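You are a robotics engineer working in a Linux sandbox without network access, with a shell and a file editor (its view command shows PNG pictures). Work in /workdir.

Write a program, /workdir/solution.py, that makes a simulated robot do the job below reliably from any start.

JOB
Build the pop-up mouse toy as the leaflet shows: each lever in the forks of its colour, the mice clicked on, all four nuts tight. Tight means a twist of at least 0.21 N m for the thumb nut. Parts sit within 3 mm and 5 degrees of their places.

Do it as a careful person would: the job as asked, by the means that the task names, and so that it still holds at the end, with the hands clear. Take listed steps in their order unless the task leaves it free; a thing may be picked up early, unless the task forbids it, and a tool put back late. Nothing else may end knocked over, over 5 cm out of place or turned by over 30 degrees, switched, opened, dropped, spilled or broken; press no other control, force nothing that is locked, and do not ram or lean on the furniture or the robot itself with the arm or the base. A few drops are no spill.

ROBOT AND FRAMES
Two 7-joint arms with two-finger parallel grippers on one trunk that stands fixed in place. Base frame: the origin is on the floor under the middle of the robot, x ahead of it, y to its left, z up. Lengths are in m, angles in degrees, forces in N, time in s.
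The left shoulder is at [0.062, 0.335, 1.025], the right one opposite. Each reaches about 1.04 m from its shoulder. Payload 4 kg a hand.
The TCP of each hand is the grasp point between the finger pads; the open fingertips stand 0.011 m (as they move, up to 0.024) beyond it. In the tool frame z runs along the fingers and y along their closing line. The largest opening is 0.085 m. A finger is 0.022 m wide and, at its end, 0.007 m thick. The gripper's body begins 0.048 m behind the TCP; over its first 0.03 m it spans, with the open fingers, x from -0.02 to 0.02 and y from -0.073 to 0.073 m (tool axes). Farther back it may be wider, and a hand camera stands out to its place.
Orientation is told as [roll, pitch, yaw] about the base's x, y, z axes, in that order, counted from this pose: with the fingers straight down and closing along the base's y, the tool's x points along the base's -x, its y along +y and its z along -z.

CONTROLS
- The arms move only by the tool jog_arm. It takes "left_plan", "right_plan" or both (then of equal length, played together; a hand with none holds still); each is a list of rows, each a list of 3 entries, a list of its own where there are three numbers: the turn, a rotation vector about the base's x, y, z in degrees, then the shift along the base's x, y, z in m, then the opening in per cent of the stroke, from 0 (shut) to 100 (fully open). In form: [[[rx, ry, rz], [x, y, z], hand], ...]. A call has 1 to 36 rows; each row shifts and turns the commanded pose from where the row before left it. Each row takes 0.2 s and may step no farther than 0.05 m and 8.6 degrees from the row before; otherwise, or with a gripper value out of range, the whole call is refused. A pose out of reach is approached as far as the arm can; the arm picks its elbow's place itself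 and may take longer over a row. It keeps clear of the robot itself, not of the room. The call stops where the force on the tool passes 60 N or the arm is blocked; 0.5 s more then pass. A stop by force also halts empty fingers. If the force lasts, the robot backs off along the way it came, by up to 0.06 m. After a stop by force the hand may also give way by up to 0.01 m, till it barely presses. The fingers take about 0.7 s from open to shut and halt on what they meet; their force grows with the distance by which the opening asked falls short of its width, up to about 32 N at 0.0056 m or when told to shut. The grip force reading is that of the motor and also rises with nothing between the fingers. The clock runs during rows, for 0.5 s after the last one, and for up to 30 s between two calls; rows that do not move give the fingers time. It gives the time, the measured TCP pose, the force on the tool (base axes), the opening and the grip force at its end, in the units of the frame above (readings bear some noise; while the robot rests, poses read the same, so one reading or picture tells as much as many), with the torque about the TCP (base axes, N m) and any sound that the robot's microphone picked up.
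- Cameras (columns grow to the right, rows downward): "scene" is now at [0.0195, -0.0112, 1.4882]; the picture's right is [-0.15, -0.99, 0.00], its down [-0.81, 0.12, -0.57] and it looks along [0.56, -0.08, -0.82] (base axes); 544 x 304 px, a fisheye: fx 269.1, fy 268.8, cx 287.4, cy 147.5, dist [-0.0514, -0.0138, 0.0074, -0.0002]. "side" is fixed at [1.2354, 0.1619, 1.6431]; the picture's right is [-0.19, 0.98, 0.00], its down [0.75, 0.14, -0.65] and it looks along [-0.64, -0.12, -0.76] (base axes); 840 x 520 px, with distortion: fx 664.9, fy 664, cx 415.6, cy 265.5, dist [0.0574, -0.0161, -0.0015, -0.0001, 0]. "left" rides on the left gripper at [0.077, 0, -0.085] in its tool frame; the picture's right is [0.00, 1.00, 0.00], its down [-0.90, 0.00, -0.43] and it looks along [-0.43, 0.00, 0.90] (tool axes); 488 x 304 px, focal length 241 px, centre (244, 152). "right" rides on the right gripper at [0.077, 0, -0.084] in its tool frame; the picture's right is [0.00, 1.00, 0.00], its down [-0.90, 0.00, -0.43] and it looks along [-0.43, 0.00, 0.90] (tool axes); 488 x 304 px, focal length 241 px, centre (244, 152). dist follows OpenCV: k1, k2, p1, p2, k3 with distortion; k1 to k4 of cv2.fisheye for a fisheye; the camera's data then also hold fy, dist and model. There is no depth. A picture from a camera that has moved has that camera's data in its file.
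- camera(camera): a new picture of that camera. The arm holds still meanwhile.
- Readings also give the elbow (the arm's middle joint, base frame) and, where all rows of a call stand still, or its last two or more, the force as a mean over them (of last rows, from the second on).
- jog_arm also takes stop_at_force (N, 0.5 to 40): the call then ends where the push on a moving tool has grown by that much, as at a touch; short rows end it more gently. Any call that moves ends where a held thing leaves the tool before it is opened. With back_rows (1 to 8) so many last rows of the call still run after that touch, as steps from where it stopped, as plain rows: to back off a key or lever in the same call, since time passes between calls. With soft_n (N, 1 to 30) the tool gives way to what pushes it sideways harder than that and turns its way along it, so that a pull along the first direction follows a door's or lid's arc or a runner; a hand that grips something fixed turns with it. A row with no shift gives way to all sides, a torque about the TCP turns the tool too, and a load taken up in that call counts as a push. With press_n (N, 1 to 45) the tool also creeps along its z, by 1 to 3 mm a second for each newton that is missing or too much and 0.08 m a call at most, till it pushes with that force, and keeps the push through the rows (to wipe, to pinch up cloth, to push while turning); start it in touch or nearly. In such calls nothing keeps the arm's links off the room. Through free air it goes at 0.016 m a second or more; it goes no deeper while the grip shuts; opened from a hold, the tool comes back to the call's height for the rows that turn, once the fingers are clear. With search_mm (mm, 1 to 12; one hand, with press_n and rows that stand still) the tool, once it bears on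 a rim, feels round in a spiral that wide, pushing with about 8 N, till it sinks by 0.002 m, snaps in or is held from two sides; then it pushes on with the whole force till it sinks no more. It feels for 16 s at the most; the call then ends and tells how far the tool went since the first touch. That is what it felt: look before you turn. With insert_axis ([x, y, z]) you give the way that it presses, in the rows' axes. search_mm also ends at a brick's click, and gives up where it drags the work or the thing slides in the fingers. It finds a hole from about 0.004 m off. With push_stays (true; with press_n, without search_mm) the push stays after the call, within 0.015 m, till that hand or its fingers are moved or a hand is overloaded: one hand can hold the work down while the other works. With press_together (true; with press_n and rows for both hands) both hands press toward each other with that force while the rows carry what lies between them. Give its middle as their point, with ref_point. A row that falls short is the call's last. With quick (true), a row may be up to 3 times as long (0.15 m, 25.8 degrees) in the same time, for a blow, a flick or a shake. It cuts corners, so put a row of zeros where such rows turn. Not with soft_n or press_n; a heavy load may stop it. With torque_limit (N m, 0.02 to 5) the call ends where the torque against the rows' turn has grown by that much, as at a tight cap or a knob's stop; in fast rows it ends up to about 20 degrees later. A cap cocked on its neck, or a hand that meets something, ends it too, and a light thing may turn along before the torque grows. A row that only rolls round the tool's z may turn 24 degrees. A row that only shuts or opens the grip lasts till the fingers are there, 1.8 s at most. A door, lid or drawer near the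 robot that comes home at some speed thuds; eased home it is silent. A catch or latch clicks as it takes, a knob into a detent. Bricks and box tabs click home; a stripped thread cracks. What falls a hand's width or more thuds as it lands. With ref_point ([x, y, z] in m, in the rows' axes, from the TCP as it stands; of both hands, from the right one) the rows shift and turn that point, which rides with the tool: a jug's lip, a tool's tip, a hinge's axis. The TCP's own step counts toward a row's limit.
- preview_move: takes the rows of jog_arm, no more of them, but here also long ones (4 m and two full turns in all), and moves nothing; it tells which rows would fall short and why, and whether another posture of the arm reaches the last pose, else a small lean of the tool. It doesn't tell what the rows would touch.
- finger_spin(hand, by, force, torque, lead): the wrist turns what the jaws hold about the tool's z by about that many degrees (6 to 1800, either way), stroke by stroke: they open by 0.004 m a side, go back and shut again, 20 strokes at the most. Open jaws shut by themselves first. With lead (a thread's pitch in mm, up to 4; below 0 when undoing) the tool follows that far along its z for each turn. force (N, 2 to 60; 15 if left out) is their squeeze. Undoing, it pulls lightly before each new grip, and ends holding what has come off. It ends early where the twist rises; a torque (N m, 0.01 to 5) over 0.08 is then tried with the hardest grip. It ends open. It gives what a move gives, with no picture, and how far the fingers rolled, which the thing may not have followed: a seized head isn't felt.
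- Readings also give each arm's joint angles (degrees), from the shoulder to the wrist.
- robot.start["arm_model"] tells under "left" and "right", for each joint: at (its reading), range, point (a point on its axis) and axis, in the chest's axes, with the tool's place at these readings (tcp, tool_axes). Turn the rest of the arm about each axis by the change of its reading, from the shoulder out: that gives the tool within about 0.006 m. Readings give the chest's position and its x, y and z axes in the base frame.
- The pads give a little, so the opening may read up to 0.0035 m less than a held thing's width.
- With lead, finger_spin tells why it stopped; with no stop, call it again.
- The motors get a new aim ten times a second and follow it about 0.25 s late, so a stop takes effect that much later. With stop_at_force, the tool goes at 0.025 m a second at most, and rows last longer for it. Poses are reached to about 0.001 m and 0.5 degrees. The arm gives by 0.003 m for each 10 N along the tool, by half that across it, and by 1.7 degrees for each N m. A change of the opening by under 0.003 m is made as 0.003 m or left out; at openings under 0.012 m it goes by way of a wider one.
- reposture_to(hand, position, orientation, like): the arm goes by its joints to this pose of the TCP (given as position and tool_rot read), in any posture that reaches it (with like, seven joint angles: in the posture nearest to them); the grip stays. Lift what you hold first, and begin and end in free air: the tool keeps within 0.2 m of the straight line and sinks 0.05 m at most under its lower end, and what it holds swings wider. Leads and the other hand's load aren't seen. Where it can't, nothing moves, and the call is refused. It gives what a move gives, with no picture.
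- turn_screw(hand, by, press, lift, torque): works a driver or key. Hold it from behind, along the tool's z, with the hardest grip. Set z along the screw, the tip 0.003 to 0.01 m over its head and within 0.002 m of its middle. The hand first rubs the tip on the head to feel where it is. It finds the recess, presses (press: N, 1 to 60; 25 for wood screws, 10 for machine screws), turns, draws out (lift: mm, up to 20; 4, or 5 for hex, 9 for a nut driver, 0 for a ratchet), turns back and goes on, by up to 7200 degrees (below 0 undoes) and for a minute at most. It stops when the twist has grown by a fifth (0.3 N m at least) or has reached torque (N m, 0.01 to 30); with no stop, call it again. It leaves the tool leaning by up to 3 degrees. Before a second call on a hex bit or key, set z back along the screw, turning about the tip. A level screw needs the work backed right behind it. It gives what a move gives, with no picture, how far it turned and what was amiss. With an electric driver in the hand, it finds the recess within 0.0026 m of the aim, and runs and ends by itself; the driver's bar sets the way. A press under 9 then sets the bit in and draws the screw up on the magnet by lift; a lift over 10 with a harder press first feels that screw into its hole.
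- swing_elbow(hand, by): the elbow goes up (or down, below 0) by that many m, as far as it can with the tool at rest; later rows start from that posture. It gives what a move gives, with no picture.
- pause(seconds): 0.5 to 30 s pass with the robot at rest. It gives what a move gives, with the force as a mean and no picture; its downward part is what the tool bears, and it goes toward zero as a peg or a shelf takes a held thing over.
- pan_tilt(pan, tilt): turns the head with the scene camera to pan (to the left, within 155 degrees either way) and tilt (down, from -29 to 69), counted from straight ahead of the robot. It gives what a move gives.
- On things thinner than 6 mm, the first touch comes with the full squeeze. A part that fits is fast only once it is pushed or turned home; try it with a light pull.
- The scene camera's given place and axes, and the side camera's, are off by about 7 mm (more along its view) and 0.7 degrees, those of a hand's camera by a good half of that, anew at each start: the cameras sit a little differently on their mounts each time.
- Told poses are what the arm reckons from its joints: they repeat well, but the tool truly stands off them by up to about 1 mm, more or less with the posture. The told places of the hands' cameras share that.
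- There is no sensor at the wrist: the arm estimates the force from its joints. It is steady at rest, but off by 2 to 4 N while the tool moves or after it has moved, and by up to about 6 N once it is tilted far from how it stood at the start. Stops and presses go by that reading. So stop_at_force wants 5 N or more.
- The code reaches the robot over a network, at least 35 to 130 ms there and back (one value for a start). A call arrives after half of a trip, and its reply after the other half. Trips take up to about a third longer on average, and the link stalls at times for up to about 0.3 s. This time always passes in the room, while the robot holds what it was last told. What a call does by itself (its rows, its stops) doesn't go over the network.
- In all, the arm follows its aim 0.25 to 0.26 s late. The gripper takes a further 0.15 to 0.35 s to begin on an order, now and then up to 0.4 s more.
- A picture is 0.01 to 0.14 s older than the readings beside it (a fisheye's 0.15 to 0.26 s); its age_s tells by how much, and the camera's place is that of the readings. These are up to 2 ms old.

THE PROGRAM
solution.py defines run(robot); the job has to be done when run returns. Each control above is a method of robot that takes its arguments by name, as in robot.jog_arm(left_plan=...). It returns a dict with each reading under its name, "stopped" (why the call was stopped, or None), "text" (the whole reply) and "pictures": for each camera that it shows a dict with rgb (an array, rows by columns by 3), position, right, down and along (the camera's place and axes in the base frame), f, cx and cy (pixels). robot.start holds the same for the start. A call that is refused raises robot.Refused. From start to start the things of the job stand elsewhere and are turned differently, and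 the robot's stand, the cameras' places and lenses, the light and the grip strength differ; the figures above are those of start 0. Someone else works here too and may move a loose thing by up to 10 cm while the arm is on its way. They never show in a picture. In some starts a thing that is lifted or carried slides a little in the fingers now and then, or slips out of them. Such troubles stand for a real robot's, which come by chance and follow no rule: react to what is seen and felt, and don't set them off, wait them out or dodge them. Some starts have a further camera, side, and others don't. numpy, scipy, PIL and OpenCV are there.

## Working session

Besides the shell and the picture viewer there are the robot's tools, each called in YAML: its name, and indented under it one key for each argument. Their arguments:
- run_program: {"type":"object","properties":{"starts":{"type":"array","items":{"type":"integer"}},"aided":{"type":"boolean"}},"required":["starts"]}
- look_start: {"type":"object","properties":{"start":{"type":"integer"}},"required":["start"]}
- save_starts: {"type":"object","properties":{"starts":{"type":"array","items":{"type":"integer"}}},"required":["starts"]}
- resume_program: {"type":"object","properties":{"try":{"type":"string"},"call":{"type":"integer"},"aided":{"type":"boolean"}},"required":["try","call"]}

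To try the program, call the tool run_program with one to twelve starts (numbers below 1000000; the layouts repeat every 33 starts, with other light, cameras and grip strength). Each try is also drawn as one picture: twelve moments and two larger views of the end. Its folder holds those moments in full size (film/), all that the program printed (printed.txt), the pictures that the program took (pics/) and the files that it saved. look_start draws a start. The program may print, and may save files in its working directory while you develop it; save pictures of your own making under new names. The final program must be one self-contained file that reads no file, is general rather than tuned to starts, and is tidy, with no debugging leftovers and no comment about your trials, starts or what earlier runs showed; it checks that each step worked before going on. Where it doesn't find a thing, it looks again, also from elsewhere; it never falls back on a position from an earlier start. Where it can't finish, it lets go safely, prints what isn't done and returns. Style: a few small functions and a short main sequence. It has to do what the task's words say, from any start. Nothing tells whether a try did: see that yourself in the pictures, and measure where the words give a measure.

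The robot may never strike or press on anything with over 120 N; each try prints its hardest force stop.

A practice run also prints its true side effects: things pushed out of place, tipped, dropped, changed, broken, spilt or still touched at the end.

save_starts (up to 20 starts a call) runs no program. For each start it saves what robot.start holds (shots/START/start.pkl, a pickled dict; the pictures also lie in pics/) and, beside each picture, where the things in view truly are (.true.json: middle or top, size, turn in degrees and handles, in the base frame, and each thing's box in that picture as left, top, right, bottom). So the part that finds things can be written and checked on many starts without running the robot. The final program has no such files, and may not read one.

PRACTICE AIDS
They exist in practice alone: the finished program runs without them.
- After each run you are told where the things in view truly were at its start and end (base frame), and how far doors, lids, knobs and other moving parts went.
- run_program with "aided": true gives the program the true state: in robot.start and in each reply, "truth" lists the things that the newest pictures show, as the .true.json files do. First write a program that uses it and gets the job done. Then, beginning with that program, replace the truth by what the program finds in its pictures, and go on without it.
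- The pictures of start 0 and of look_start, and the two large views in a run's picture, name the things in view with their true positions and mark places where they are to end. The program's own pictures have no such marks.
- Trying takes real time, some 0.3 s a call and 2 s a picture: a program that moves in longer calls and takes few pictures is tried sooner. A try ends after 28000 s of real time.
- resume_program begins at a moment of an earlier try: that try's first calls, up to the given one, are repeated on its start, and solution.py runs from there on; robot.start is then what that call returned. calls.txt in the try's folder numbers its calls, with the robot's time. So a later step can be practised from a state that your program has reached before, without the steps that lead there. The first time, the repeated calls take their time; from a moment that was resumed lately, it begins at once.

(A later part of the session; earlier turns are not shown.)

```bash
cd /workdir && ls -la . src dev runs | head -120 && wc -l src/*
```

```text
.:
total 44
drwxr-xr-x  8 agent agent 4096 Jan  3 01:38 .
drwxr-xr-x 22 root  root  4096 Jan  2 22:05 ..
drwxr-xr-x  2 agent agent 4096 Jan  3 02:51 dev
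drwxr-xr-x  2 agent agent 4096 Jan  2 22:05 pics
drwxr-xr-x 19 agent agent 4096 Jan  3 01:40 runs
drwxr-xr-x 35 agent agent 4096 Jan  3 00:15 shots
-rw-r--r--  1 agent agent 8138 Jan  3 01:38 solution.py
drwxr-xr-x  2 agent agent 4096 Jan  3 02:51 src
drwxr-xr-x  3 agent agent 4096 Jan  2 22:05 start0

dev:
total 2484
drwxr-xr-x 2 agent agent   4096 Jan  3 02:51 .
drwxr-xr-x 8 agent agent   4096 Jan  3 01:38 ..
-rw-r--r-- 1 agent agent   2692 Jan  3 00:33 ba.py
-rw-r--r-- 1 agent agent   2679 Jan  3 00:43 base.py
-rw-r--r-- 1 agent agent    176 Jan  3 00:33 cal2.npy
-rw-r--r-- 1 agent agent    176 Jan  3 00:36 cal2b.npy
-rw-r--r-- 1 agent agent   3647 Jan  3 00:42 fing.py
-rw-r--r-- 1 agent agent    704 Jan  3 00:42 fingE.npy
-rw-r--r-- 1 agent agent   3296 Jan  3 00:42 fingW.npy
-rw-r--r-- 1 agent agent   2001 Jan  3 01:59 lib.py
-rw-r--r-- 1 agent agent   2152 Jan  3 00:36 m1.py
-rw-r--r-- 1 agent agent   2055 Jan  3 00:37 m2.py
-rw-r--r-- 1 agent agent   4125 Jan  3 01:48 measure.py
-rw-r--r-- 1 agent agent    606 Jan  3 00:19 mont.py
-rw-r--r-- 1 agent agent   4703 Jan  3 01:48 old_geom.py
-rw-r--r-- 1 agent agent   1132 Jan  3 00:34 ortho.py
-rw-r--r-- 1 agent agent    578 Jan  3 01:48 q1.py
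-rw-r--r-- 1 agent agent    934 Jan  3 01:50 q2.py
-rw-r--r-- 1 agent agent   1962 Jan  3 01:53 q3.py
-rw-r--r-- 1 agent agent    614 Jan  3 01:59 q4.py
-rw-r--r-- 1 agent agent   1264 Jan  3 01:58 q5.py
-rw-r--r-- 1 agent agent    837 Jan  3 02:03 q6.py
-rw-r--r-- 1 agent agent   1004 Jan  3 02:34 q7.py
-rw-r--r-- 1 agent agent   2602 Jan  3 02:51 q8.py
-rw-r--r-- 1 agent agent   3428 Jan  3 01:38 surv.py
-rw-r--r-- 1 agent agent    606 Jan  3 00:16 tab.py
-rw-r--r-- 1 agent agent    241 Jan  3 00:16 up.py
-rw-r--r-- 1 agent agent 223535 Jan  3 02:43 world100.pkl
-rw-r--r-- 1 agent agent 201071 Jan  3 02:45 world101.pkl
-rw-r--r-- 1 agent agent 174863 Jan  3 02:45 world104.pkl
-rw-r--r-- 1 agent agent 233975 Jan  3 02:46 world107.pkl
-rw-r--r-- 1 agent agent 160031 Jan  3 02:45 world110.pkl
-rw-r--r-- 1 agent agent 203735 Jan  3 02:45 world119.pkl
-rw-r--r-- 1 agent agent 184151 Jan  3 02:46 world122.pkl
-rw-r--r-- 1 agent agent 258096 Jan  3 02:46 world123.pkl
-rw-r--r-- 1 agent agent 178799 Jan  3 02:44 world125.pkl
-rw-r--r-- 1 agent agent 164279 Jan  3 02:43 world128.pkl
-rw-r--r-- 1 agent agent 185351 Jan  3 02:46 world129.pkl
-rw-r--r-- 1 agent agent 225287 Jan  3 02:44 world131.pkl

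runs:
total 76
drwxr-xr-x 19 agent agent 4096 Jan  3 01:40 .
drwxr-xr-x  8 agent agent 4096 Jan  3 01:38 ..
drwxr-xr-x  3 agent agent 4096 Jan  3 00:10 002_start1
drwxr-xr-x  4 agent agent 4096 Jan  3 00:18 004_start0
drwxr-xr-x  4 agent agent 4096 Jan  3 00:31 005_start2
drwxr-xr-x  4 agent agent 4096 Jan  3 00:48 006_start30
drwxr-xr-x  4 agent agent 4096 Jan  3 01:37 007_start99
drwxr-xr-x  4 agent agent 4096 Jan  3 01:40 008_start100
drwxr-xr-x  4 agent agent 4096 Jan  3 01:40 008_start101
drwxr-xr-x  4 agent agent 4096 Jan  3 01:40 008_start104
drwxr-xr-x  4 agent agent 4096 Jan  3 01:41 008_start107
drwxr-xr-x  4 agent agent 4096 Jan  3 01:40 008_start110
drwxr-xr-x  4 agent agent 4096 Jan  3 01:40 008_start119
drwxr-xr-x  4 agent agent 4096 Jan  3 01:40 008_start122
drwxr-xr-x  4 agent agent 4096 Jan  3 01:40 008_start123
drwxr-xr-x  4 agent agent 4096 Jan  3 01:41 008_start125
drwxr-xr-x  4 agent agent 4096 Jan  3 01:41 008_start128
drwxr-xr-x  4 agent agent 4096 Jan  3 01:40 008_start129
drwxr-xr-x  4 agent agent 4096 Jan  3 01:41 008_start131

src:
total 84
drwxr-xr-x 2 agent agent  4096 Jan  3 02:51 .
drwxr-xr-x 8 agent agent  4096 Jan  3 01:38 ..
-rw-r--r-- 1 agent agent  6398 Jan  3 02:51 a_geom.py
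-rw-r--r-- 1 agent agent  9581 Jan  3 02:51 b_parts.py
-rw-r--r-- 1 agent agent  8588 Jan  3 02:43 c_vision.py
-rw-r--r-- 1 agent agent  9157 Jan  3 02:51 d_find.py
-rw-r--r-- 1 agent agent  7615 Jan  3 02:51 e_arm.py
-rw-r--r-- 1 agent agent  8259 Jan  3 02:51 f_bench.py
-rw-r--r-- 1 agent agent 10182 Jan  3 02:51 g_job.py
  170 src/a_geom.py
  181 src/b_parts.py
  159 src/c_vision.py
  169 src/d_find.py
  162 src/e_arm.py
  161 src/f_bench.py
  264 src/g_job.py
 1266 total
```

```bash
cd /workdir && cat src/a_geom.py src/b_parts.py
```

```text
from collections import namedtuple
from functools import lru_cache
from itertools import islice, product

import cv2
import numpy as np
from scipy.spatial import ConvexHull, cKDTree
from scipy.spatial.transform import Rotation

# ---------------------------------------------------------------- geometry
MM = 0.001
UP = np.array([0.0, 0.0, 1.0])
norm = np.linalg.norm


def pose(at=(0, 0, 0), **turns):
    """A 4x4 pose; the turns x=, y=, z= (degrees) follow each other about its own axes."""
    T = np.eye(4)
    T[:3, 3] = at
    if turns:
        T[:3, :3] = Rotation.from_euler("".join(turns).upper(), [list(turns.values())], degrees=True).as_matrix()[0]
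    return T


def mm(*values):
    return np.array(values, float) * MM


def inv(T):
    return np.linalg.inv(T)


def moved(T, points):
    return np.asarray(points) @ T[:3, :3].T + T[:3, 3]


def shifted(T, by):
    return pose(by) @ T


def turned(T, rotation_vector, about):
    D = pose(about)
    D[:3, :3] = Rotation.from_rotvec(rotation_vector, degrees=True).as_matrix()
    return D @ shifted(T, -np.asarray(about))


def turn_between(A, B):
    return Rotation.from_matrix(B[:3, :3] @ A[:3, :3].T).as_rotvec(degrees=True)


def unit(v):
    return v / (norm(v, axis=-1, keepdims=True) + 1e-12)


def dot(a, b):
    return (a * b).sum(-1)


def heading(v):
    return np.degrees(np.arctan2(v[..., 1], v[..., 0]))


def wrap(degrees):
    return (degrees + 180) % 360 - 180


def angle(a, b):
    return np.degrees(np.arccos(np.clip(dot(unit(a), unit(b)), -1, 1)))


def box(xs, ys, zs):
    return np.array(list(product(xs, ys, zs)), float) * MM


def lathe(profile, at=(0, 0, 0), sides=24, **turns):
    """The points of a turned solid; the profile holds (radius, height) in mm."""
    a = np.arange(sides) * 2 * np.pi / sides
    rings = [np.c_[r * np.cos(a), r * np.sin(a), np.full(sides, z)] for r, z in profile]
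    return moved(pose(mm(*at), **turns), np.vstack(rings) * MM)


def spot(radius, at, proud=0.06, **turns):
    """A painted disc or the mouth of a hole, lying in a face."""
    return lathe([(radius, -0.3), (radius, proud)], at, 16, **turns)


def ball(radius, at):
    return lathe([(radius * np.cos(a), radius * np.sin(a)) for a in (-1.2, -0.6, 0, 0.6, 1.2)], at, 10)


class Solid:
    """A union of convex hulls."""

    def __init__(self, *pieces):
        self.hulls = [ConvexHull(points) for points in pieces]
        planes = [np.unique(h.equations.round(7), axis=0) for h in self.hulls]
        self.planes = np.vstack(planes)
        self.first = np.cumsum([0] + [len(p) for p in planes[:-1]])
        self.corners = np.vstack(pieces)
        self.middle = (self.corners.min(0) + self.corners.max(0)) / 2
        self.radius = norm(self.corners - self.middle, axis=1).max()

    def distance(self, points):
        """Roughly how far the points lie outside."""
        d = points @ self.planes[:, :3].T + self.planes[:, 3]
        return np.maximum.reduceat(d, self.first, axis=1).min(1)

    def hides(self, eye, points, margin=0.3 * MM):
        """Whether the solid lies between the eye and each point."""
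        length = norm(points - eye, axis=1, keepdims=True)
        rays = (points - eye) / length
        hidden = norm(np.cross(rays, self.middle - eye), axis=1) < self.radius
        rate = (rays[hidden] @ self.planes[:, :3].T + 1e-9).astype(np.float32)
        t = -(self.planes[:, :3] @ eye + self.planes[:, 3]).astype(np.float32) / rate
        enter = np.maximum.reduceat(np.where(rate < 0, t, 0), self.first, axis=1)
        leave = np.minimum.reduceat(np.where(rate > 0, t, 9), self.first, axis=1)
        hidden[hidden] = (np.minimum(leave, length[hidden] - margin) - enter > 0.1 * MM).any(1)
        return hidden


class Shape(Solid):
    """Coloured convex pieces, with points along their edges and on their faces."""

    def __init__(self, *pieces, pitch=1.5 * MM):
        super().__init__(*(points for _, points in pieces))
        rows = [row for hull in self.hulls for row in self.edge_points(hull, pitch)]
        point, along, n1, n2 = map(np.array, zip(*rows))
        bend = (n1 * n2).sum(1, keepdims=True)
        bare = np.ones(len(point), bool)
        for a, b in ((n1, n2), (n2, n1)):
            bare &= self.distance(point + 3e-5 * (a - unit(b - bend * a))) > 0
        self.point, self.along, self.n1, self.n2 = (a[bare] for a in (point, along, n1, n2))
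        self.sharp = bend[bare, 0] < 0.75
        rows = [(c, *row) for (c, _), hull in zip(pieces, self.hulls) for row in self.face_points(hull, 2 * pitch)]
        colour, skin, normal = map(np.array, zip(*rows))
        bare = self.distance(skin + 3e-5 * normal) > 0
        self.colour, self.skin, self.normal = colour[bare], skin[bare], normal[bare]
        self.cloud = np.vstack([self.skin, self.point[self.sharp]])

    @staticmethod
    def edge_points(hull, pitch):
        for i, k in product(range(len(hull.simplices)), range(3)):
            j = hull.neighbors[i, k]
            n1, n2 = hull.equations[i, :3], hull.equations[j, :3]
            if j > i and n1 @ n2 < 0.9999:
                a, b = hull.points[np.delete(hull.simplices[i], k)]
                count = int(np.ceil(norm(b - a) / pitch - 0.3))
                for t in (np.arange(count) + 0.5) / max(count, 1):
                    yield a + t * (b - a), unit(b - a), n1, n2

    @staticmethod
    def face_points(hull, pitch):
        a, b, c = hull.points[hull.simplices].transpose(1, 0, 2)
        area = np.cumsum(norm(np.cross(b - a, c - a), axis=1))
        count = max(int(hull.area / pitch ** 2), 24)
        k = np.searchsorted(area, (np.arange(count) + 0.5) / count * area[-1])
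        weights = np.random.default_rng(0).dirichlet((1, 1, 1), count)
        return zip(np.einsum("nk,nkd->nd", weights, hull.points[hull.simplices[k]]), hull.equations[k, :3])

    def edges(self, eye):
        """The indices of the edge points seen from the eye."""
        sight = unit(eye - self.point)
        f1, f2 = (sight * self.n1).sum(1), (sight * self.n2).sum(1)
        seen = np.flatnonzero(((f1 > 0) != (f2 > 0)) | (self.sharp & (f1 > 0)))
        return seen[~self.hides(eye, self.point[seen])]

    def faces(self, eye):
        """The indices of the face points seen from the eye."""
        seen = np.flatnonzero((unit(eye - self.skin) * self.normal).sum(1) > 0.3)
        return seen[~self.hides(eye, self.skin[seen])]


# ---------------------------------------------------------------- the things, in mm
TABLE = 0.750
ROWS = {"red": 69, "green": 23, "blue": -23, "white": -69}
STUDS = list(product((50, -18), (104, -104)))


def base_shape():
    pieces = [("wood", box((-69, 69), (-120, 120), (0, 12))), ("wood", box((16, 28), (-84, 84), (12, 28))),
              ("wood", box((-68, -62), (-84, 84), (12, 21.5)))]
    pieces += [("", lathe([(4, 12), (4, 89), (3, 90)], (u, v, 0), 16)) for u, v in STUDS]
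    horn = [(11, 30), (11, 42), (7, 42), (3.4, 37), (3.4, 30)]
    for (colour, row), side in product(ROWS.items(), (-1, 1)):
        faces = (row + 7.2 * side, row + 14 * side)
        pieces.append((colour, box((-54, -32), faces, (12, 30))))
        pieces += [(colour, np.array([mm(-43 + end * u, v, z) for v in faces for u, z in horn])) for end in (-1, 1)]
    return Shape(*pieces, pitch=2.5 * MM)


def lever_shape(colour):
    paw = "dark" if colour == "white" else "white"
    toes = [(paw, spot(2.75, (u, side * v, 9))) for side in (-1, 1) for u, v in ((-46.1, 9.15), (-40.5, 3.45))]
    return Shape(("wood", box((-62, 80), (-6, 6), (-5, 5))), (colour, box((-62, -32), (-17, 17), (5, 9))),
                 ("wood", lathe([(3, -13), (3, 13)], sides=12, x=90)), ("wood", lathe([(6, 5), (6, 17)], (65, 0, 0))),
                 ("wood", lathe([(3.5, 17), (3.5, 25), (2.3, 27)], (65, 0, 0), 16)),
                 (paw, spot(5.8, (-51.7, 0, 9))), *toes, pitch=2 * MM)


MOUSE_BODY = ("grey", lathe([(11, 0), (11, 10), (10.4, 14), (8.5, 18), (5.6, 22), (2.3, 25)]))


def mouse_shape():
    pieces = [MOUSE_BODY, ("pink", ball(2.1, (0, 0, 25.4))), ("", spot(5.3, (0, 0, 0), x=180))]
    for side in (-1, 1):
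        pieces += [("pink", lathe([(4.4, -0.85), (4.4, 0.85)], (3.7, side * 7.1, 18.2), 12, z=-14 * side, y=90)),
                   ("dark", ball(1.3, (-6.6, side * 3.6, 18.5)))]
    return Shape(*pieces, pitch=1.2 * MM)


def spacer_shape():
    return Shape(("wood", lathe([(10, -28), (10, 28)])), ("dark", spot(5, (0, 0, 28))),
                 ("dark", spot(5, (0, 0, -28), x=180)))


def board_shape():
    return Shape(("yellow", box((-48, 48), (-120, 120), (0, 8))),
                 *[("", lathe([(17.85, 7.7), (17.85, 8.06)], (0, v, 0), 40)) for v in ROWS.values()],
                 *[("", spot(4.65, (u - 16, v, 8))) for u, v in STUDS], pitch=2.5 * MM)


def nut_shape():
    lobes = [("dark", lathe([(3.5, -7.5), (3.5, 7.5)], moved(pose(z=a), [11, 0, 0]), 12)) for a in range(0, 360, 45)]
    ends = [piece for z, x in ((7.5, 0), (-7.5, 180)) for piece in
            (("brass", spot(6.2, (0, 0, z), x=x)), ("dark", spot(4, (0, 0, z), 0.12, x=x)))]
    return Shape(("dark", lathe([(12.5, -7.5), (12.5, 7.5)], sides=16)), *lobes, *ends, pitch=1.2 * MM)


def tray_shape(*fittings):
    rims = [box((s * 141, s * 145), (-135, 135), (0, 13)) for s in (-1, 1)]
    rims += [box((-145, 145), (s * 131, s * 135), (0, 13)) for s in (-1, 1)]
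    return Shape(("teal", box((-142, 142), (-132, 132), (0, 5))), *[("wood", p) for p in (*rims, *fittings)], pitch=4 * MM)


def fingertip(gap):
    """How far the fingertips stand beyond the TCP at this opening (mm)."""
    return np.interp(gap, (0, 25, 40, 60, 85), (24, 24, 22.5, 19, 11))


@lru_cache(None)
def finger_solid(gap):
    g, tip = gap / 2, fingertip(gap)
    pad = np.vstack([box((-7.5, 7.5), (g, g + 7), [tip]), box((-11, 11), (g, g + 7.5), (tip - 38, tip - 4))])
    back = np.vstack([box((-8, 8), (g + 1, g + 13), (tip - 38, tip - 16)), box((-8, 8), [g + 7.5], [tip - 9])])
    links = np.vstack([box((-20, 20), (g - 4, g + 20), [tip - 39]), box((-20, 20), (min(g, 20), max(g + 32, 62)), (tip - 52, -75))])
    return Solid(*[piece * [1, side, 1] for piece in (pad, back, links) for side in (-1, 1)])


@lru_cache(None)
def hand_solid(gap):
    return Solid(*[hull.points for hull in finger_solid(gap).hulls], box((-31, 31), (-43, 43), (-100, -48)),
                 lathe([(40, -100), (48, -330)], sides=12), box((30, 99), (-15, 15), (-117, -78)),
                 box((-58, -30), (-18, 18), (-126, -79)), box((20, 75), (-48, 48), (-200, -140)))


def hand(at, yaw, lean=0):
    """The tool pointing down; at yaw 180 its camera is on the far side, and a lean lifts the camera."""
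    return pose(at, z=yaw, y=180 + lean)


def grips(width, places, depth, yaws, leans=(0,), rise=0.0):
    """Tool poses whose fingertips go depth past a place in the part (mm); the place rises with the lean."""
    tcp = pose(mm(0, 0, depth - fingertip(width)))
    return width, np.array([hand(mm(u, v, z + rise * abs(lean)), yaw, lean) @ tcp for (u, v, z), yaw, lean in product(places, yaws, leans)])


def circle(step, end=360, start=0, **turns):
    return [pose(z=a, **turns) for a in np.arange(start, end, step)]


class Kind:
    """A sort of thing: its shape, the ways it may rest, poses of it that look much alike, and how to grip it."""

    def __init__(self, name, shape, rests, twins=(), lift=0.0, tilt=0.2, sketch=None, grip=(0, ())):
        self.name, self.shape, self.sketch, self.tilt = name, shape, sketch or shape, tilt
        self.width, self.holds = grip
        self.twins = [pose(shape.middle) @ T @ pose(-shape.middle) for T in twins]
        self.rests = [self.resting(T, (0, 0, TABLE + lift * MM)) for T in rests]

    def resting(self, T, place):
        """The pose with the attitude of T in which the thing rests on this place."""
        return shifted(T, place - np.r_[moved(T, self.shape.middle)[:2], moved(T, self.shape.corners)[:, 2].min()])


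BASE = Kind("base", base_shape(), circle(4), grip=grips(28, [(-43, 23, 36), (-43, -23, 36)], 6, (0, 180), range(-20, 21, 10)))
LEVERS = [Kind(f"{colour} lever", lever_shape(colour), circle(6), [pose(x=a) for a in range(-60, 61, 20)], lift=10, tilt=6,
               grip=grips(12, [(u, 0, 0) for u in (30, 40, 50, 58, 65)], 3, (0, 180), range(-40, 41, 10), 0.11))
          for colour in ROWS]
MOUSE = Kind("mouse", mouse_shape(), [pose()] + circle(20, y=97), circle(24), lift=2.5, tilt=5, sketch=Shape(MOUSE_BODY),
             grip=grips(22, [(0, 0, 6.5)], 4, range(0, 360, 15), range(-50, 51, 10), 0.09))
SPACER = Kind("spacer", spacer_shape(), [pose()] + circle(10, 180, y=90), lift=2.5, tilt=1,
              grip=grips(20, [(0, 0, 9)], 3, range(0, 360, 30), range(-50, 51, 10)))
BOARD = Kind("board", board_shape(), circle(4, 180), lift=21, tilt=0.5,
             grip=grips(33, [(u, v, 4) for u in (-31.5, 31.5) for v in (-23, 23)], 3, (90, 270)))
NUT = Kind("nut", nut_shape(), [pose()], circle(11.25, 45), lift=2.5, tilt=6,
           grip=grips(27, [(0, 0, 0)], 4, np.arange(22.5, 360, 45), range(-40, 41, 10), 0.05))
RACK = Kind("lever tray", tray_shape(*[box((u - 4, u + 4), (-120, 120), (5, 14)) for u in (10, 100)]), circle(3, 31, -30))
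TRAY = Kind("spacer tray", tray_shape(*[lathe([(3, 5), (3, 21)], (-20, v, 0), 8) for v in (-96, -32, 32, 96)]), circle(3, 31, -30))
LEAFLET = Kind("leaflet", Shape(("white", moved(pose(y=30), box((0, 1), (-214, 214), (1, 9)))), pitch=6 * MM), circle(2, 31, -30))
LEAFLET_ROOM = Shape(("", np.vstack([box((0, 320), (-250, 250), [0]), box([160], (-250, 250), [277])])), pitch=6 * MM)


class Thing:
    def __init__(self, kind, T, score=0.0):
        self.kind, self.shape, self.pose, self.score = kind, kind.shape, T, score

    @property
    def middle(self):
        return moved(self.pose, self.shape.middle)

    @property
    def cloud(self):
        return moved(self.pose, self.shape.cloud)

    def distance(self, points):
        return self.shape.distance(moved(inv(self.pose), np.atleast_2d(points)))


class FingerOutline:
    """Edges of the open fingers that the hand's own camera sees, in the tool frame."""
    LINES = [[9.91, -49.02, 7.09, 9.96, -43.93, 6.92], [7.36, -42.54, 10.19, -5.19, -42.54, 10.22],
             [-11.36, -42.55, 6.45, -11.46, -42.54, -25.34], [11.06, -43.16, 4.17, 11.19, -43.06, -25.89],
             [11.06, -48.11, 5.33, 11.06, -48.35, -24.02], [10.97, -48.32, -27.69, 10.86, -44.66, -27.51],
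             [11.61, -49.8, 0.05, 11.86, -55.3, -4.99], [7.56, -54.24, -12.83, 7.03, -54.72, -24.96],
             [25.71, -34.86, -33.13, 25.13, -34.06, -29.96], [13.15, -43.37, -30.69, 13.13, -43.45, -34.27],
             [19.74, -38.04, -30.86, 18.11, -41.43, -31.22], [11.52, -68.22, -34.57, 10.48, -70.75, -33.17]]

    def __init__(self):
        ends = np.reshape(self.LINES, (-1, 2, 3)) * MM
        a, b = np.vstack([ends, ends * [1, -1, 1]]).transpose(1, 0, 2)
        self.point = np.linspace(a, b, 7).reshape(-1, 3)
        self.along = np.tile(unit(b - a), (7, 1))

    def edges(self, eye):
        return np.arange(len(self.point))


class Seat:
    """Where a part belongs on the base. Entry is the height over it at which they meet (mm); lean limits the hand."""

    def __init__(self, name, kind, place, entry, lean, turns=360):
        self.name, self.kind, self.pose, self.entry, self.lean = name, kind, pose(mm(*place)), entry * MM, lean
        self.turns = circle(turns)


CORNERS = dict(zip(("rear left", "rear right", "front left", "front right"), STUDS))
STEPS = [[Seat(kind.name, kind, (-43, v, 33), 14, 31) for kind, v in zip(LEVERS, ROWS.values())],
         [Seat(f"mouse on the {colour} lever", MOUSE, (22, v, 50), 10, 21) for colour, v in ROWS.items()],
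         [Seat(f"{corner} spacer", SPACER, (u, v, 40), 78, 21, 15) for corner, (u, v) in CORNERS.items()],
         [Seat("cheese board", BOARD, (16, 0, 76), 14, 3, 180)],
         [Seat(f"{corner} nut", NUT, (u, v, 83.5), 14, 3, 15) for corner, (u, v) in CORNERS.items()]]
```

```bash
cd /workdir && cat src/c_vision.py src/d_find.py
```

```text
# ---------------------------------------------------------------- seeing
# Hue (degrees), saturation and brightness of each colour.
COLOURS = {"red": ((-15, 17), (0.4, 2), (0.25, 2)), "green": ((84, 140), (0.25, 2), (0.2, 2)),
           "blue": ((198, 240), (0.28, 2), (0.25, 2)), "white": (None, (-1, 0.17), (0.66, 2)),
           "grey": (None, (-1, 0.2), (0.3, 0.93)), "dark": (None, (-1, 2), (-1, 0.45)),
           "pink": ((-45, 16), (0.12, 0.5), (0.4, 2)), "wood": ((22, 62), (0.2, 0.66), (0.4, 2)),
           "yellow": ((43, 70), (0.2, 2), (0.5, 2)), "teal": ((150, 195), (0.13, 0.55), (0.2, 2)),
           "brass": ((20, 65), (0.15, 2), (0.35, 2))}


def ramp(value, limits, width):
    return np.clip(np.minimum(value - limits[0], limits[1] - value) / width + 0.5, 0, 1)


def sample(image, pixels):
    if not pixels.size:
        return np.zeros(pixels.shape[:-1] + image.shape[2:])
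    flat = pixels.reshape(-1, pixels.shape[-2], 2).astype(np.float32)
    return cv2.remap(image, flat, None, cv2.INTER_LINEAR).reshape(pixels.shape[:-1] + image.shape[2:])


def camera_frame(picture):
    T = pose(picture["position"])
    T[:3, :3] = Rotation.from_matrix(np.array([picture[k] for k in ("right", "down", "along")]).T).as_matrix()
    return T


class View:
    """A picture of a hand's camera: its colours, its edges, and the pixels that the hand leaves free."""

    def __init__(self, picture, frame, gains=(1, 1, 1), tool=None, gap=None):
        self.rgb = picture["rgb"].astype(np.float32)
        self.frame, self.eye = frame, frame[:3, 3]
        self.f, self.centre = picture["f"], np.array([picture["cx"], picture["cy"]]) - 0.5
        fine = cv2.GaussianBlur(cv2.resize(self.rgb, None, fx=2, fy=2, interpolation=cv2.INTER_CUBIC), (0, 0), 1)
        gx, gy = cv2.Sobel(fine, -1, 1, 0) / 4, cv2.Sobel(fine, -1, 0, 1) / 4
        self.tensor = np.dstack([(gx * gx).mean(2), (gx * gy).mean(2), (gy * gy).mean(2)])
        balanced = np.minimum(cv2.GaussianBlur(self.rgb, (0, 0), 0.6) * gains / 255, min(gains))
        self.hsv = cv2.cvtColor(balanced.astype(np.float32), cv2.COLOR_RGB2HSV)
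        self.maps = {}
        self.inside = np.pad(np.ones(np.subtract(self.rgb.shape[:2], 4), np.float32), 2)
        self.free, self.tool, self.fingers = self.inside.copy(), tool, tool is not None and finger_solid(gap)
        for hull in self.fingers.hulls if self.fingers else ():
            cv2.fillConvexPoly(self.free, cv2.convexHull(self.project(moved(tool, hull.points)).round().astype(np.int32)), 0)
        self.free = cv2.erode(self.free, np.ones((3, 3)))

    def project(self, points):
        local = (points - self.eye) @ self.frame[:3, :3]
        return local[..., :2] / np.maximum(local[..., 2:], 0.01) * self.f + self.centre

    def sees(self, points):
        return sample(self.free, self.project(np.atleast_2d(points))) > 0.5

    def colour(self, name):
        if name not in self.maps:
            hue, saturation, brightness = COLOURS[name]
            h, s, v = cv2.split(self.hsv)
            self.maps[name] = ramp(s, saturation, 0.08) * ramp(v, brightness, 0.15)
            if hue:
                self.maps[name] *= ramp(wrap(h - np.mean(hue)) + np.mean(hue), hue, 6).astype(np.float32)
        return self.maps[name]

    def lines(self):
        """The directions of the edges, in the table's axes, as three pictures."""
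        if "lines" not in self.maps:
            xx, xy, yy = cv2.split(cv2.resize(self.tensor, None, fx=0.5, fy=0.5, interpolation=cv2.INTER_AREA))
            (a, b), (c, d) = unit(self.frame[:2, :2]).tolist()
            parts = (a * a * xx + 2 * a * b * xy + b * b * yy, a * c * xx + (a * d + b * c) * xy + b * d * yy,
                     c * c * xx + 2 * c * d * xy + d * d * yy)
            self.maps["lines"] = [cv2.GaussianBlur(part / (xx + yy + 40), (0, 0), 0.6) for part in parts]
        return self.maps["lines"]

    def strength(self, pixels, normals):
        """How strong an edge lies across each normal."""
        xx, xy, yy = np.moveaxis(sample(self.tensor, pixels * 2 + 0.5), -1, 0)
        nx, ny = normals[..., 0], normals[..., 1]
        across = xx * nx * nx + 2 * xy * nx * ny + yy * ny * ny
        return np.sqrt(np.maximum(across - 1.5 * (xx + yy - across), 0))

    def nearest_edges(self, pixels, normals, reach):
        """The way along each normal to the likeliest edge, and the trust in it."""
        steps = np.arange(-reach - 1, reach + 1.01, 0.25)
        g = self.strength(pixels[:, None] + steps[:, None] * normals[:, None], normals[:, None])
        mid = g[:, 1:-1]
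        merit = (mid > g[:, :-2]) * (mid >= g[:, 2:]) * mid / (mid + 10) * np.exp(-0.85 * (steps[1:-1] / reach) ** 2)
        k = merit.argmax(1)
        a, b, c = (g[np.arange(len(g)), k + i] for i in range(3))
        way = steps[k + 1] + 0.25 * np.clip(0.5 * (a - c) / (a - 2 * b + c - 1e-6), -1, 1)
        return way, (merit.max(1) > 0) * b ** 2 / (b ** 2 + 36)

    def bare(self, points, others):
        """Which points neither the fingers nor other things hide."""
        def hidden(solid, T, among):
            return solid.hides(moved(inv(T), self.eye), moved(inv(T), points[among]))

        bare = (sample(self.inside, self.project(points)) > 0.5) & (points[:, 2] > TABLE + 0.5 * MM)
        doubt = bare & ~self.sees(points)
        if self.fingers and doubt.any():
            bare[doubt] = ~hidden(self.fingers, self.tool, doubt)
        for thing in others:
            bare[bare] = ~hidden(thing.shape, thing.pose, bare)
        return bare

    def outline(self, shape, T, others=()):
        """The edge points of a shape that show in this view, with their normals in the picture."""
        k = shape.edges(moved(inv(T), self.eye))
        k = k[self.bare(moved(T, shape.point[k]), others)]
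        points = moved(T, shape.point[k])
        tangent = unit(self.project(points + 1e-4 * shape.along[k] @ T[:3, :3].T) - self.project(points))
        return points, tangent[:, ::-1] * [1, -1]


def fit(shape, T, views, spread, others=(), reaches=(4, 2.5, 1.5, 1.2), about=None, axes=np.eye(3)):
    """Slides a shape onto the edges in the views; spread is the trust in T (mm and degrees, by axis)."""
    about = moved(T, shape.middle) if about is None else about
    scale = np.kron(np.diag([MM, np.pi / 180]), axes) * np.array(spread, float)
    start, x = T, np.zeros(6)
    for reach in reaches:
        rows, ways, trusts = [], [], []
        for view in views:
            points, normals = view.outline(shape, T, others)
            pixels = view.project(points)
            way, trust = view.nearest_edges(pixels, normals, reach)
            depth = (points - view.eye) @ view.frame[:3, 2]
            pull = np.c_[normals * view.f, -((pixels - view.centre) * normals).sum(1)] @ view.frame[:3, :3].T / depth[:, None]
            rows.append(np.c_[pull, np.cross(points - about - scale[:3] @ x, pull)] @ scale)
            ways.append(way)
            trusts.append(trust)
        J, way, trust = map(np.concatenate, (rows, ways, trusts))
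        step = np.zeros(6)
        for _ in range(4):
            w = trust / (1 + ((way - J @ step) / (0.35 * reach)) ** 2)
            step = np.linalg.solve((J.T * w) @ J + np.eye(6), (J.T * w) @ way - x)
        x += step
        T = shifted(turned(start, np.degrees(scale[3:] @ x), about), scale[:3] @ x)
    return T


def calibrate(pictures, tools):
    """How the camera truly sits against its told place, and its white balance, both from the open fingers."""
    mounts = [inv(tool) @ camera_frame(p) for p, tool in zip(pictures, tools)]
    mount = pose(np.mean(mounts, 0)[:3, 3])
    mount[:3, :3] = Rotation.from_matrix(np.mean(mounts, 0)[:3, :3]).as_matrix()
    dim = np.median([np.sqrt(np.minimum(p["rgb"].max(2), 130) / 130) * 255 for p in pictures], 0)
    view = View(dict(pictures[0], rgb=np.dstack([dim] * 3)), tools[0] @ mount)
    fingers = FingerOutline()
    points, normals = view.outline(fingers, tools[0])
    shifts = box(*[np.arange(-9, 9.1, 0.75)] * 3)
    g = view.strength(view.project(points + shifts[:, None]), normals)
    shift = shifts[(g / (g + 15)).mean(1).argmax()]
    T = fit(fingers, shifted(tools[0], shift), [view], (9, 9, 9, 0.8, 0.8, 0.8), reaches=(3, 2, 1.5, 1.5), about=view.eye)
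    flanks = view.project(moved(T, box([11], (-45.5, 45.5), range(-22, 0, 2))))
    grey = np.median([sample(p["rgb"].astype(np.float32), flanks) for p in pictures], (0, 1))
    return inv(mount) @ inv(T) @ view.frame @ BIAS, np.array([1.04, 1.01, 0.95]) * grey.mean() / grey


BIAS = pose(mm(0, -1.3, -0.5))


# ---------------------------------------------------------------- finding
SURE = 0.48  # the likeness from which a thing counts as seen


def around(things, point, reach):
    """The things that may hide something within reach of the point."""
    return [t for t in things if t.kind not in (RACK, TRAY, LEAFLET) and t.distance(point)[0] < reach]


def facing(views, point, count=4):
    """The nearest views that show a point."""
    return sorted((v for v in views if v.sees(point)[0]), key=lambda v: norm(v.eye - point))[:count]


def likeness(shape, T, views, others=(), nudges=np.eye(4)[None]):
    """How well edges and colours bear out a shape at T, for each small nudge of it (0 to 1)."""
    def pixels(points):
        return view.project(np.einsum("nij,pj->npi", nudges[:, :3, :3], points, optimize=True) + nudges[:, None, :3, 3])

    edges, colours = [], {}
    for view in views:
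        points, normals = view.outline(shape, T, others)
        every = len(points) // 400 + 1
        g = view.strength(pixels(points[::every]), normals[::every])
        edges.append(g / (g + 7))
        k = shape.faces(moved(inv(T), view.eye))
        k = k[view.bare(moved(T, shape.skin[k]), others)]
        for name in set(shape.colour[k]) - {""}:
            points = moved(T, shape.skin[k][shape.colour[k] == name])
            colours.setdefault(name, []).append(sample(view.colour(name), pixels(points[::len(points) // 100 + 1])))
    if not colours:
        return np.zeros(len(nudges))
    colours = [np.hstack(c) for c in colours.values()]
    weights = [c.shape[1] ** 0.5 for c in colours]
    edges = np.hstack(edges)
    return 0.6 * edges.sum(1) / (edges.shape[1] + 5) + 0.4 * np.average([c.mean(1) for c in colours], 0, weights)


def shake(shape, T, views, spread, others=(), scales=(1, 0.6, 0.3), count=150):
    """The best of many poses around T, and its likeness."""
    dice = np.random.default_rng(0)
    for scale in scales:
        x = dice.normal(size=(count, 6)) * spread * scale
        x[0] = 0
        about = moved(T, shape.middle)
        nudges = np.tile(np.eye(4), (count, 1, 1))
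        nudges[:, :3, :3] = Rotation.from_rotvec(x[:, 3:], degrees=True).as_matrix()
        nudges[:, :3, 3] = about + x[:, :3] * MM - nudges[:, :3, :3] @ about
        scores = likeness(shape, T, views, others, nudges)
        T = nudges[scores.argmax()] @ T
    return scores.max(), T


def best(scored, count):
    return [T for _, T in sorted(scored, key=lambda pair: -pair[0])[:count]]


def settle(kind, guesses, views, others=(), play=3.0, lift=None):
    """The thing that the views show near one of the guessed poses; play and lift say how far off it may be (mm)."""
    shape = kind.shape
    lift = min(kind.tilt + 0.7, 3) if lift is None else lift
    spread = np.array([play, play, lift, kind.tilt, kind.tilt, min(np.degrees(play * MM / shape.radius), 8)])
    guesses = best([shake(shape, T, views, spread, others) for T in guesses], 3)
    if kind.twins:
        guesses = best([shake(shape, T @ twin, views, spread, others, (0.3,), 40) for T in guesses for twin in kind.twins], 4)
        guesses = [shake(shape, T, views, spread, others, (0.6, 0.3))[1] for T in guesses]
    fits = [fit(shape, T, views, 2 * spread, others, (*wide, 2.5, 1.5, 1.5, 1.2)) for T in guesses for wide in ((), (6, 4))]
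    return max((Thing(kind, T, likeness(shape, T, views, others)[0]) for T in fits), key=lambda thing: thing.score)


class Map:
    """The views laid over each other on level planes above the table."""
    LEVEL = 6 * MM

    def __init__(self, views, low, high):
        self.views, self.low, self.high, self.layers = views, np.array(low), np.array(high), {}

    def layer(self, name, level, cell):
        """A colour's share in each cell, or with name 0 to 2 a part of the tensor of the edges."""
        if (name, level, cell) not in self.layers:
            if cell > 2:
                fine = self.layer(name, level, 2)
                layer = cv2.resize(fine, None, fx=2 / cell, fy=2 / cell, interpolation=cv2.INTER_AREA)
            else:
                total, count = np.zeros((2, *((self.high - self.low) / (2 * MM)).astype(int)), np.float32)
                for view in self.views:
                    to_table = np.array([[0, 2 * MM, self.low[0] + MM], [2 * MM, 0, self.low[1] + MM], [0, 0, TABLE + level * self.LEVEL]])
                    lens = np.array([[view.f, 0, view.centre[0]], [0, view.f, view.centre[1]], [0, 0, 1]])
                    H = lens @ view.frame[:3, :3].T @ (to_table - np.outer(view.eye, [0, 0, 1]))
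                    free, image = (cv2.warpPerspective(a, H, total.shape[::-1], flags=cv2.INTER_LINEAR | cv2.WARP_INVERSE_MAP)
                                   for a in (view.free, view.colour(name) if name in COLOURS else view.lines()[name]))
                    total += free * image
                    count += free
                layer = total / (count + 0.3)
            self.layers[name, level, cell] = layer
        return self.layers[name, level, cell]

    @staticmethod
    def marks(shape, T):
        """The traits by which a resting shape shows from above, each a list of (layer, place, weight)."""
        eye = moved(inv(T), UP * 99)
        k = shape.faces(eye)
        skin, names = moved(T, shape.skin[k]), shape.colour[k]
        traits = {}
        for name in set(names) - {""}:
            points = skin[names == name][::(names == name).sum() // 25 + 1]
            traits[name] = [(name, p, 1 / len(points)) for p in points]
        k = shape.edges(eye)
        points, along = moved(T, shape.point[k]), unit(shape.along[k] @ T[:3, :3].T)
        lengthwise = np.abs(along @ T[:3, 1]) < 0.7
        for way in (True, False):
            chosen = np.flatnonzero(lengthwise == way)[::(lengthwise == way).sum() // 24 + 1]
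            traits[way] = [(i, p, w / len(chosen)) for p, (x, y, _) in zip(points[chosen], along[chosen])
                           for i, w in enumerate((y * y - 0.3, -2 * x * y, x * x - 0.3))]
        halo = (points + np.multiply.outer((-7 * MM, 7 * MM), np.cross(along, UP))).reshape(-1, 3)
        gap, nearest = cKDTree(skin[:, :2]).query(halo[:, :2])
        for name in set(names) & {"dark", "grey", "yellow", *ROWS}:
            out = halo[(gap > 5 * MM) & (names[nearest] == name)]
            out = out[::len(out) // 16 + 1]
            traits[name] += [(name, p, -0.8 / len(out)) for p in out]
        return list(traits.values())

    def response(self, trait, cell):
        total = np.zeros_like(self.layer(0, 1, cell))
        for name, p, weight in trait:
            layer = self.layer(name, round((p[2] - TABLE) / self.LEVEL), cell)
            i, j = np.round(p[:2] / (cell * MM)).astype(int)
            rows, columns = (slice(max(-d, 0), max(n - max(d, 0), 0)) for d, n in zip((i, j), total.shape))
            total[rows, columns] += np.float32(weight) * layer[rows.start + i:rows.stop + i, columns.start + j:columns.stop + j]
        return np.log(np.maximum(total, 0) + 0.04)

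    def hints(self, kind, count):
        """Sets of poses at which a thing of this kind may be, the likeliest first."""
        cell = 2 if kind.shape.radius < 0.05 else 4
        scores = np.exp([np.mean([self.response(t, cell) for t in self.marks(kind.sketch, T)], 0) for T in kind.rests])
        top = scores.max(0)
        for _ in range(count):
            i, j = np.unravel_index(top.argmax(), top.shape)
            at = np.r_[self.low + (np.array([i, j]) + 0.5) * cell * MM, 0]
            yield [shifted(kind.rests[k], at) for k in np.argsort(-scores[:, i, j])[:None if kind is MOUSE else 3]]
            cv2.circle(top, (int(j), int(i)), int(18 / cell), 0, -1)

    def find(self, kind, count, known, earlier=()):
        """Up to count things of a kind that are not among the known ones."""
        def taken(T, among):
            core = moved(T, kind.shape.hulls[0].points.mean(0))
            return any(other.distance(core)[0] < 1.5 * MM for other in among)

        found = []
        hints = (guesses for guesses in self.hints(kind, 30) if not taken(guesses[0], known))
        for guesses in [[T] for T in earlier] + list(islice(hints, count + 3 if count > 1 else 2)):
            middle = moved(guesses[0], kind.shape.middle)
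            views = facing(self.views, middle)
            if views:
                found.append(settle(kind, guesses, views, around(known, middle, kind.shape.radius + 0.03)))
        things = []
        for thing in sorted(found, key=lambda thing: -thing.score):
            if thing.score > SURE and not taken(thing.pose, known + things):
                things.append(thing)
        return things[:count]

    def clutter(self, known):
        """Points over whatever else lies on the table."""
        other = 1 - np.maximum(self.layer("wood", 2, 4), self.layer("teal", 2, 4)) > 0.75
        cells = np.argwhere(cv2.morphologyEx(other.astype(np.uint8), cv2.MORPH_OPEN, np.ones((12, 12))))
        points = np.c_[self.low + (cells + 0.5) * 4 * MM, np.full(len(cells), TABLE + 0.03)]
        return points[cKDTree(np.vstack([t.cloud[:, :2] for t in known])).query(points[:, :2])[0] > 0.012]
```

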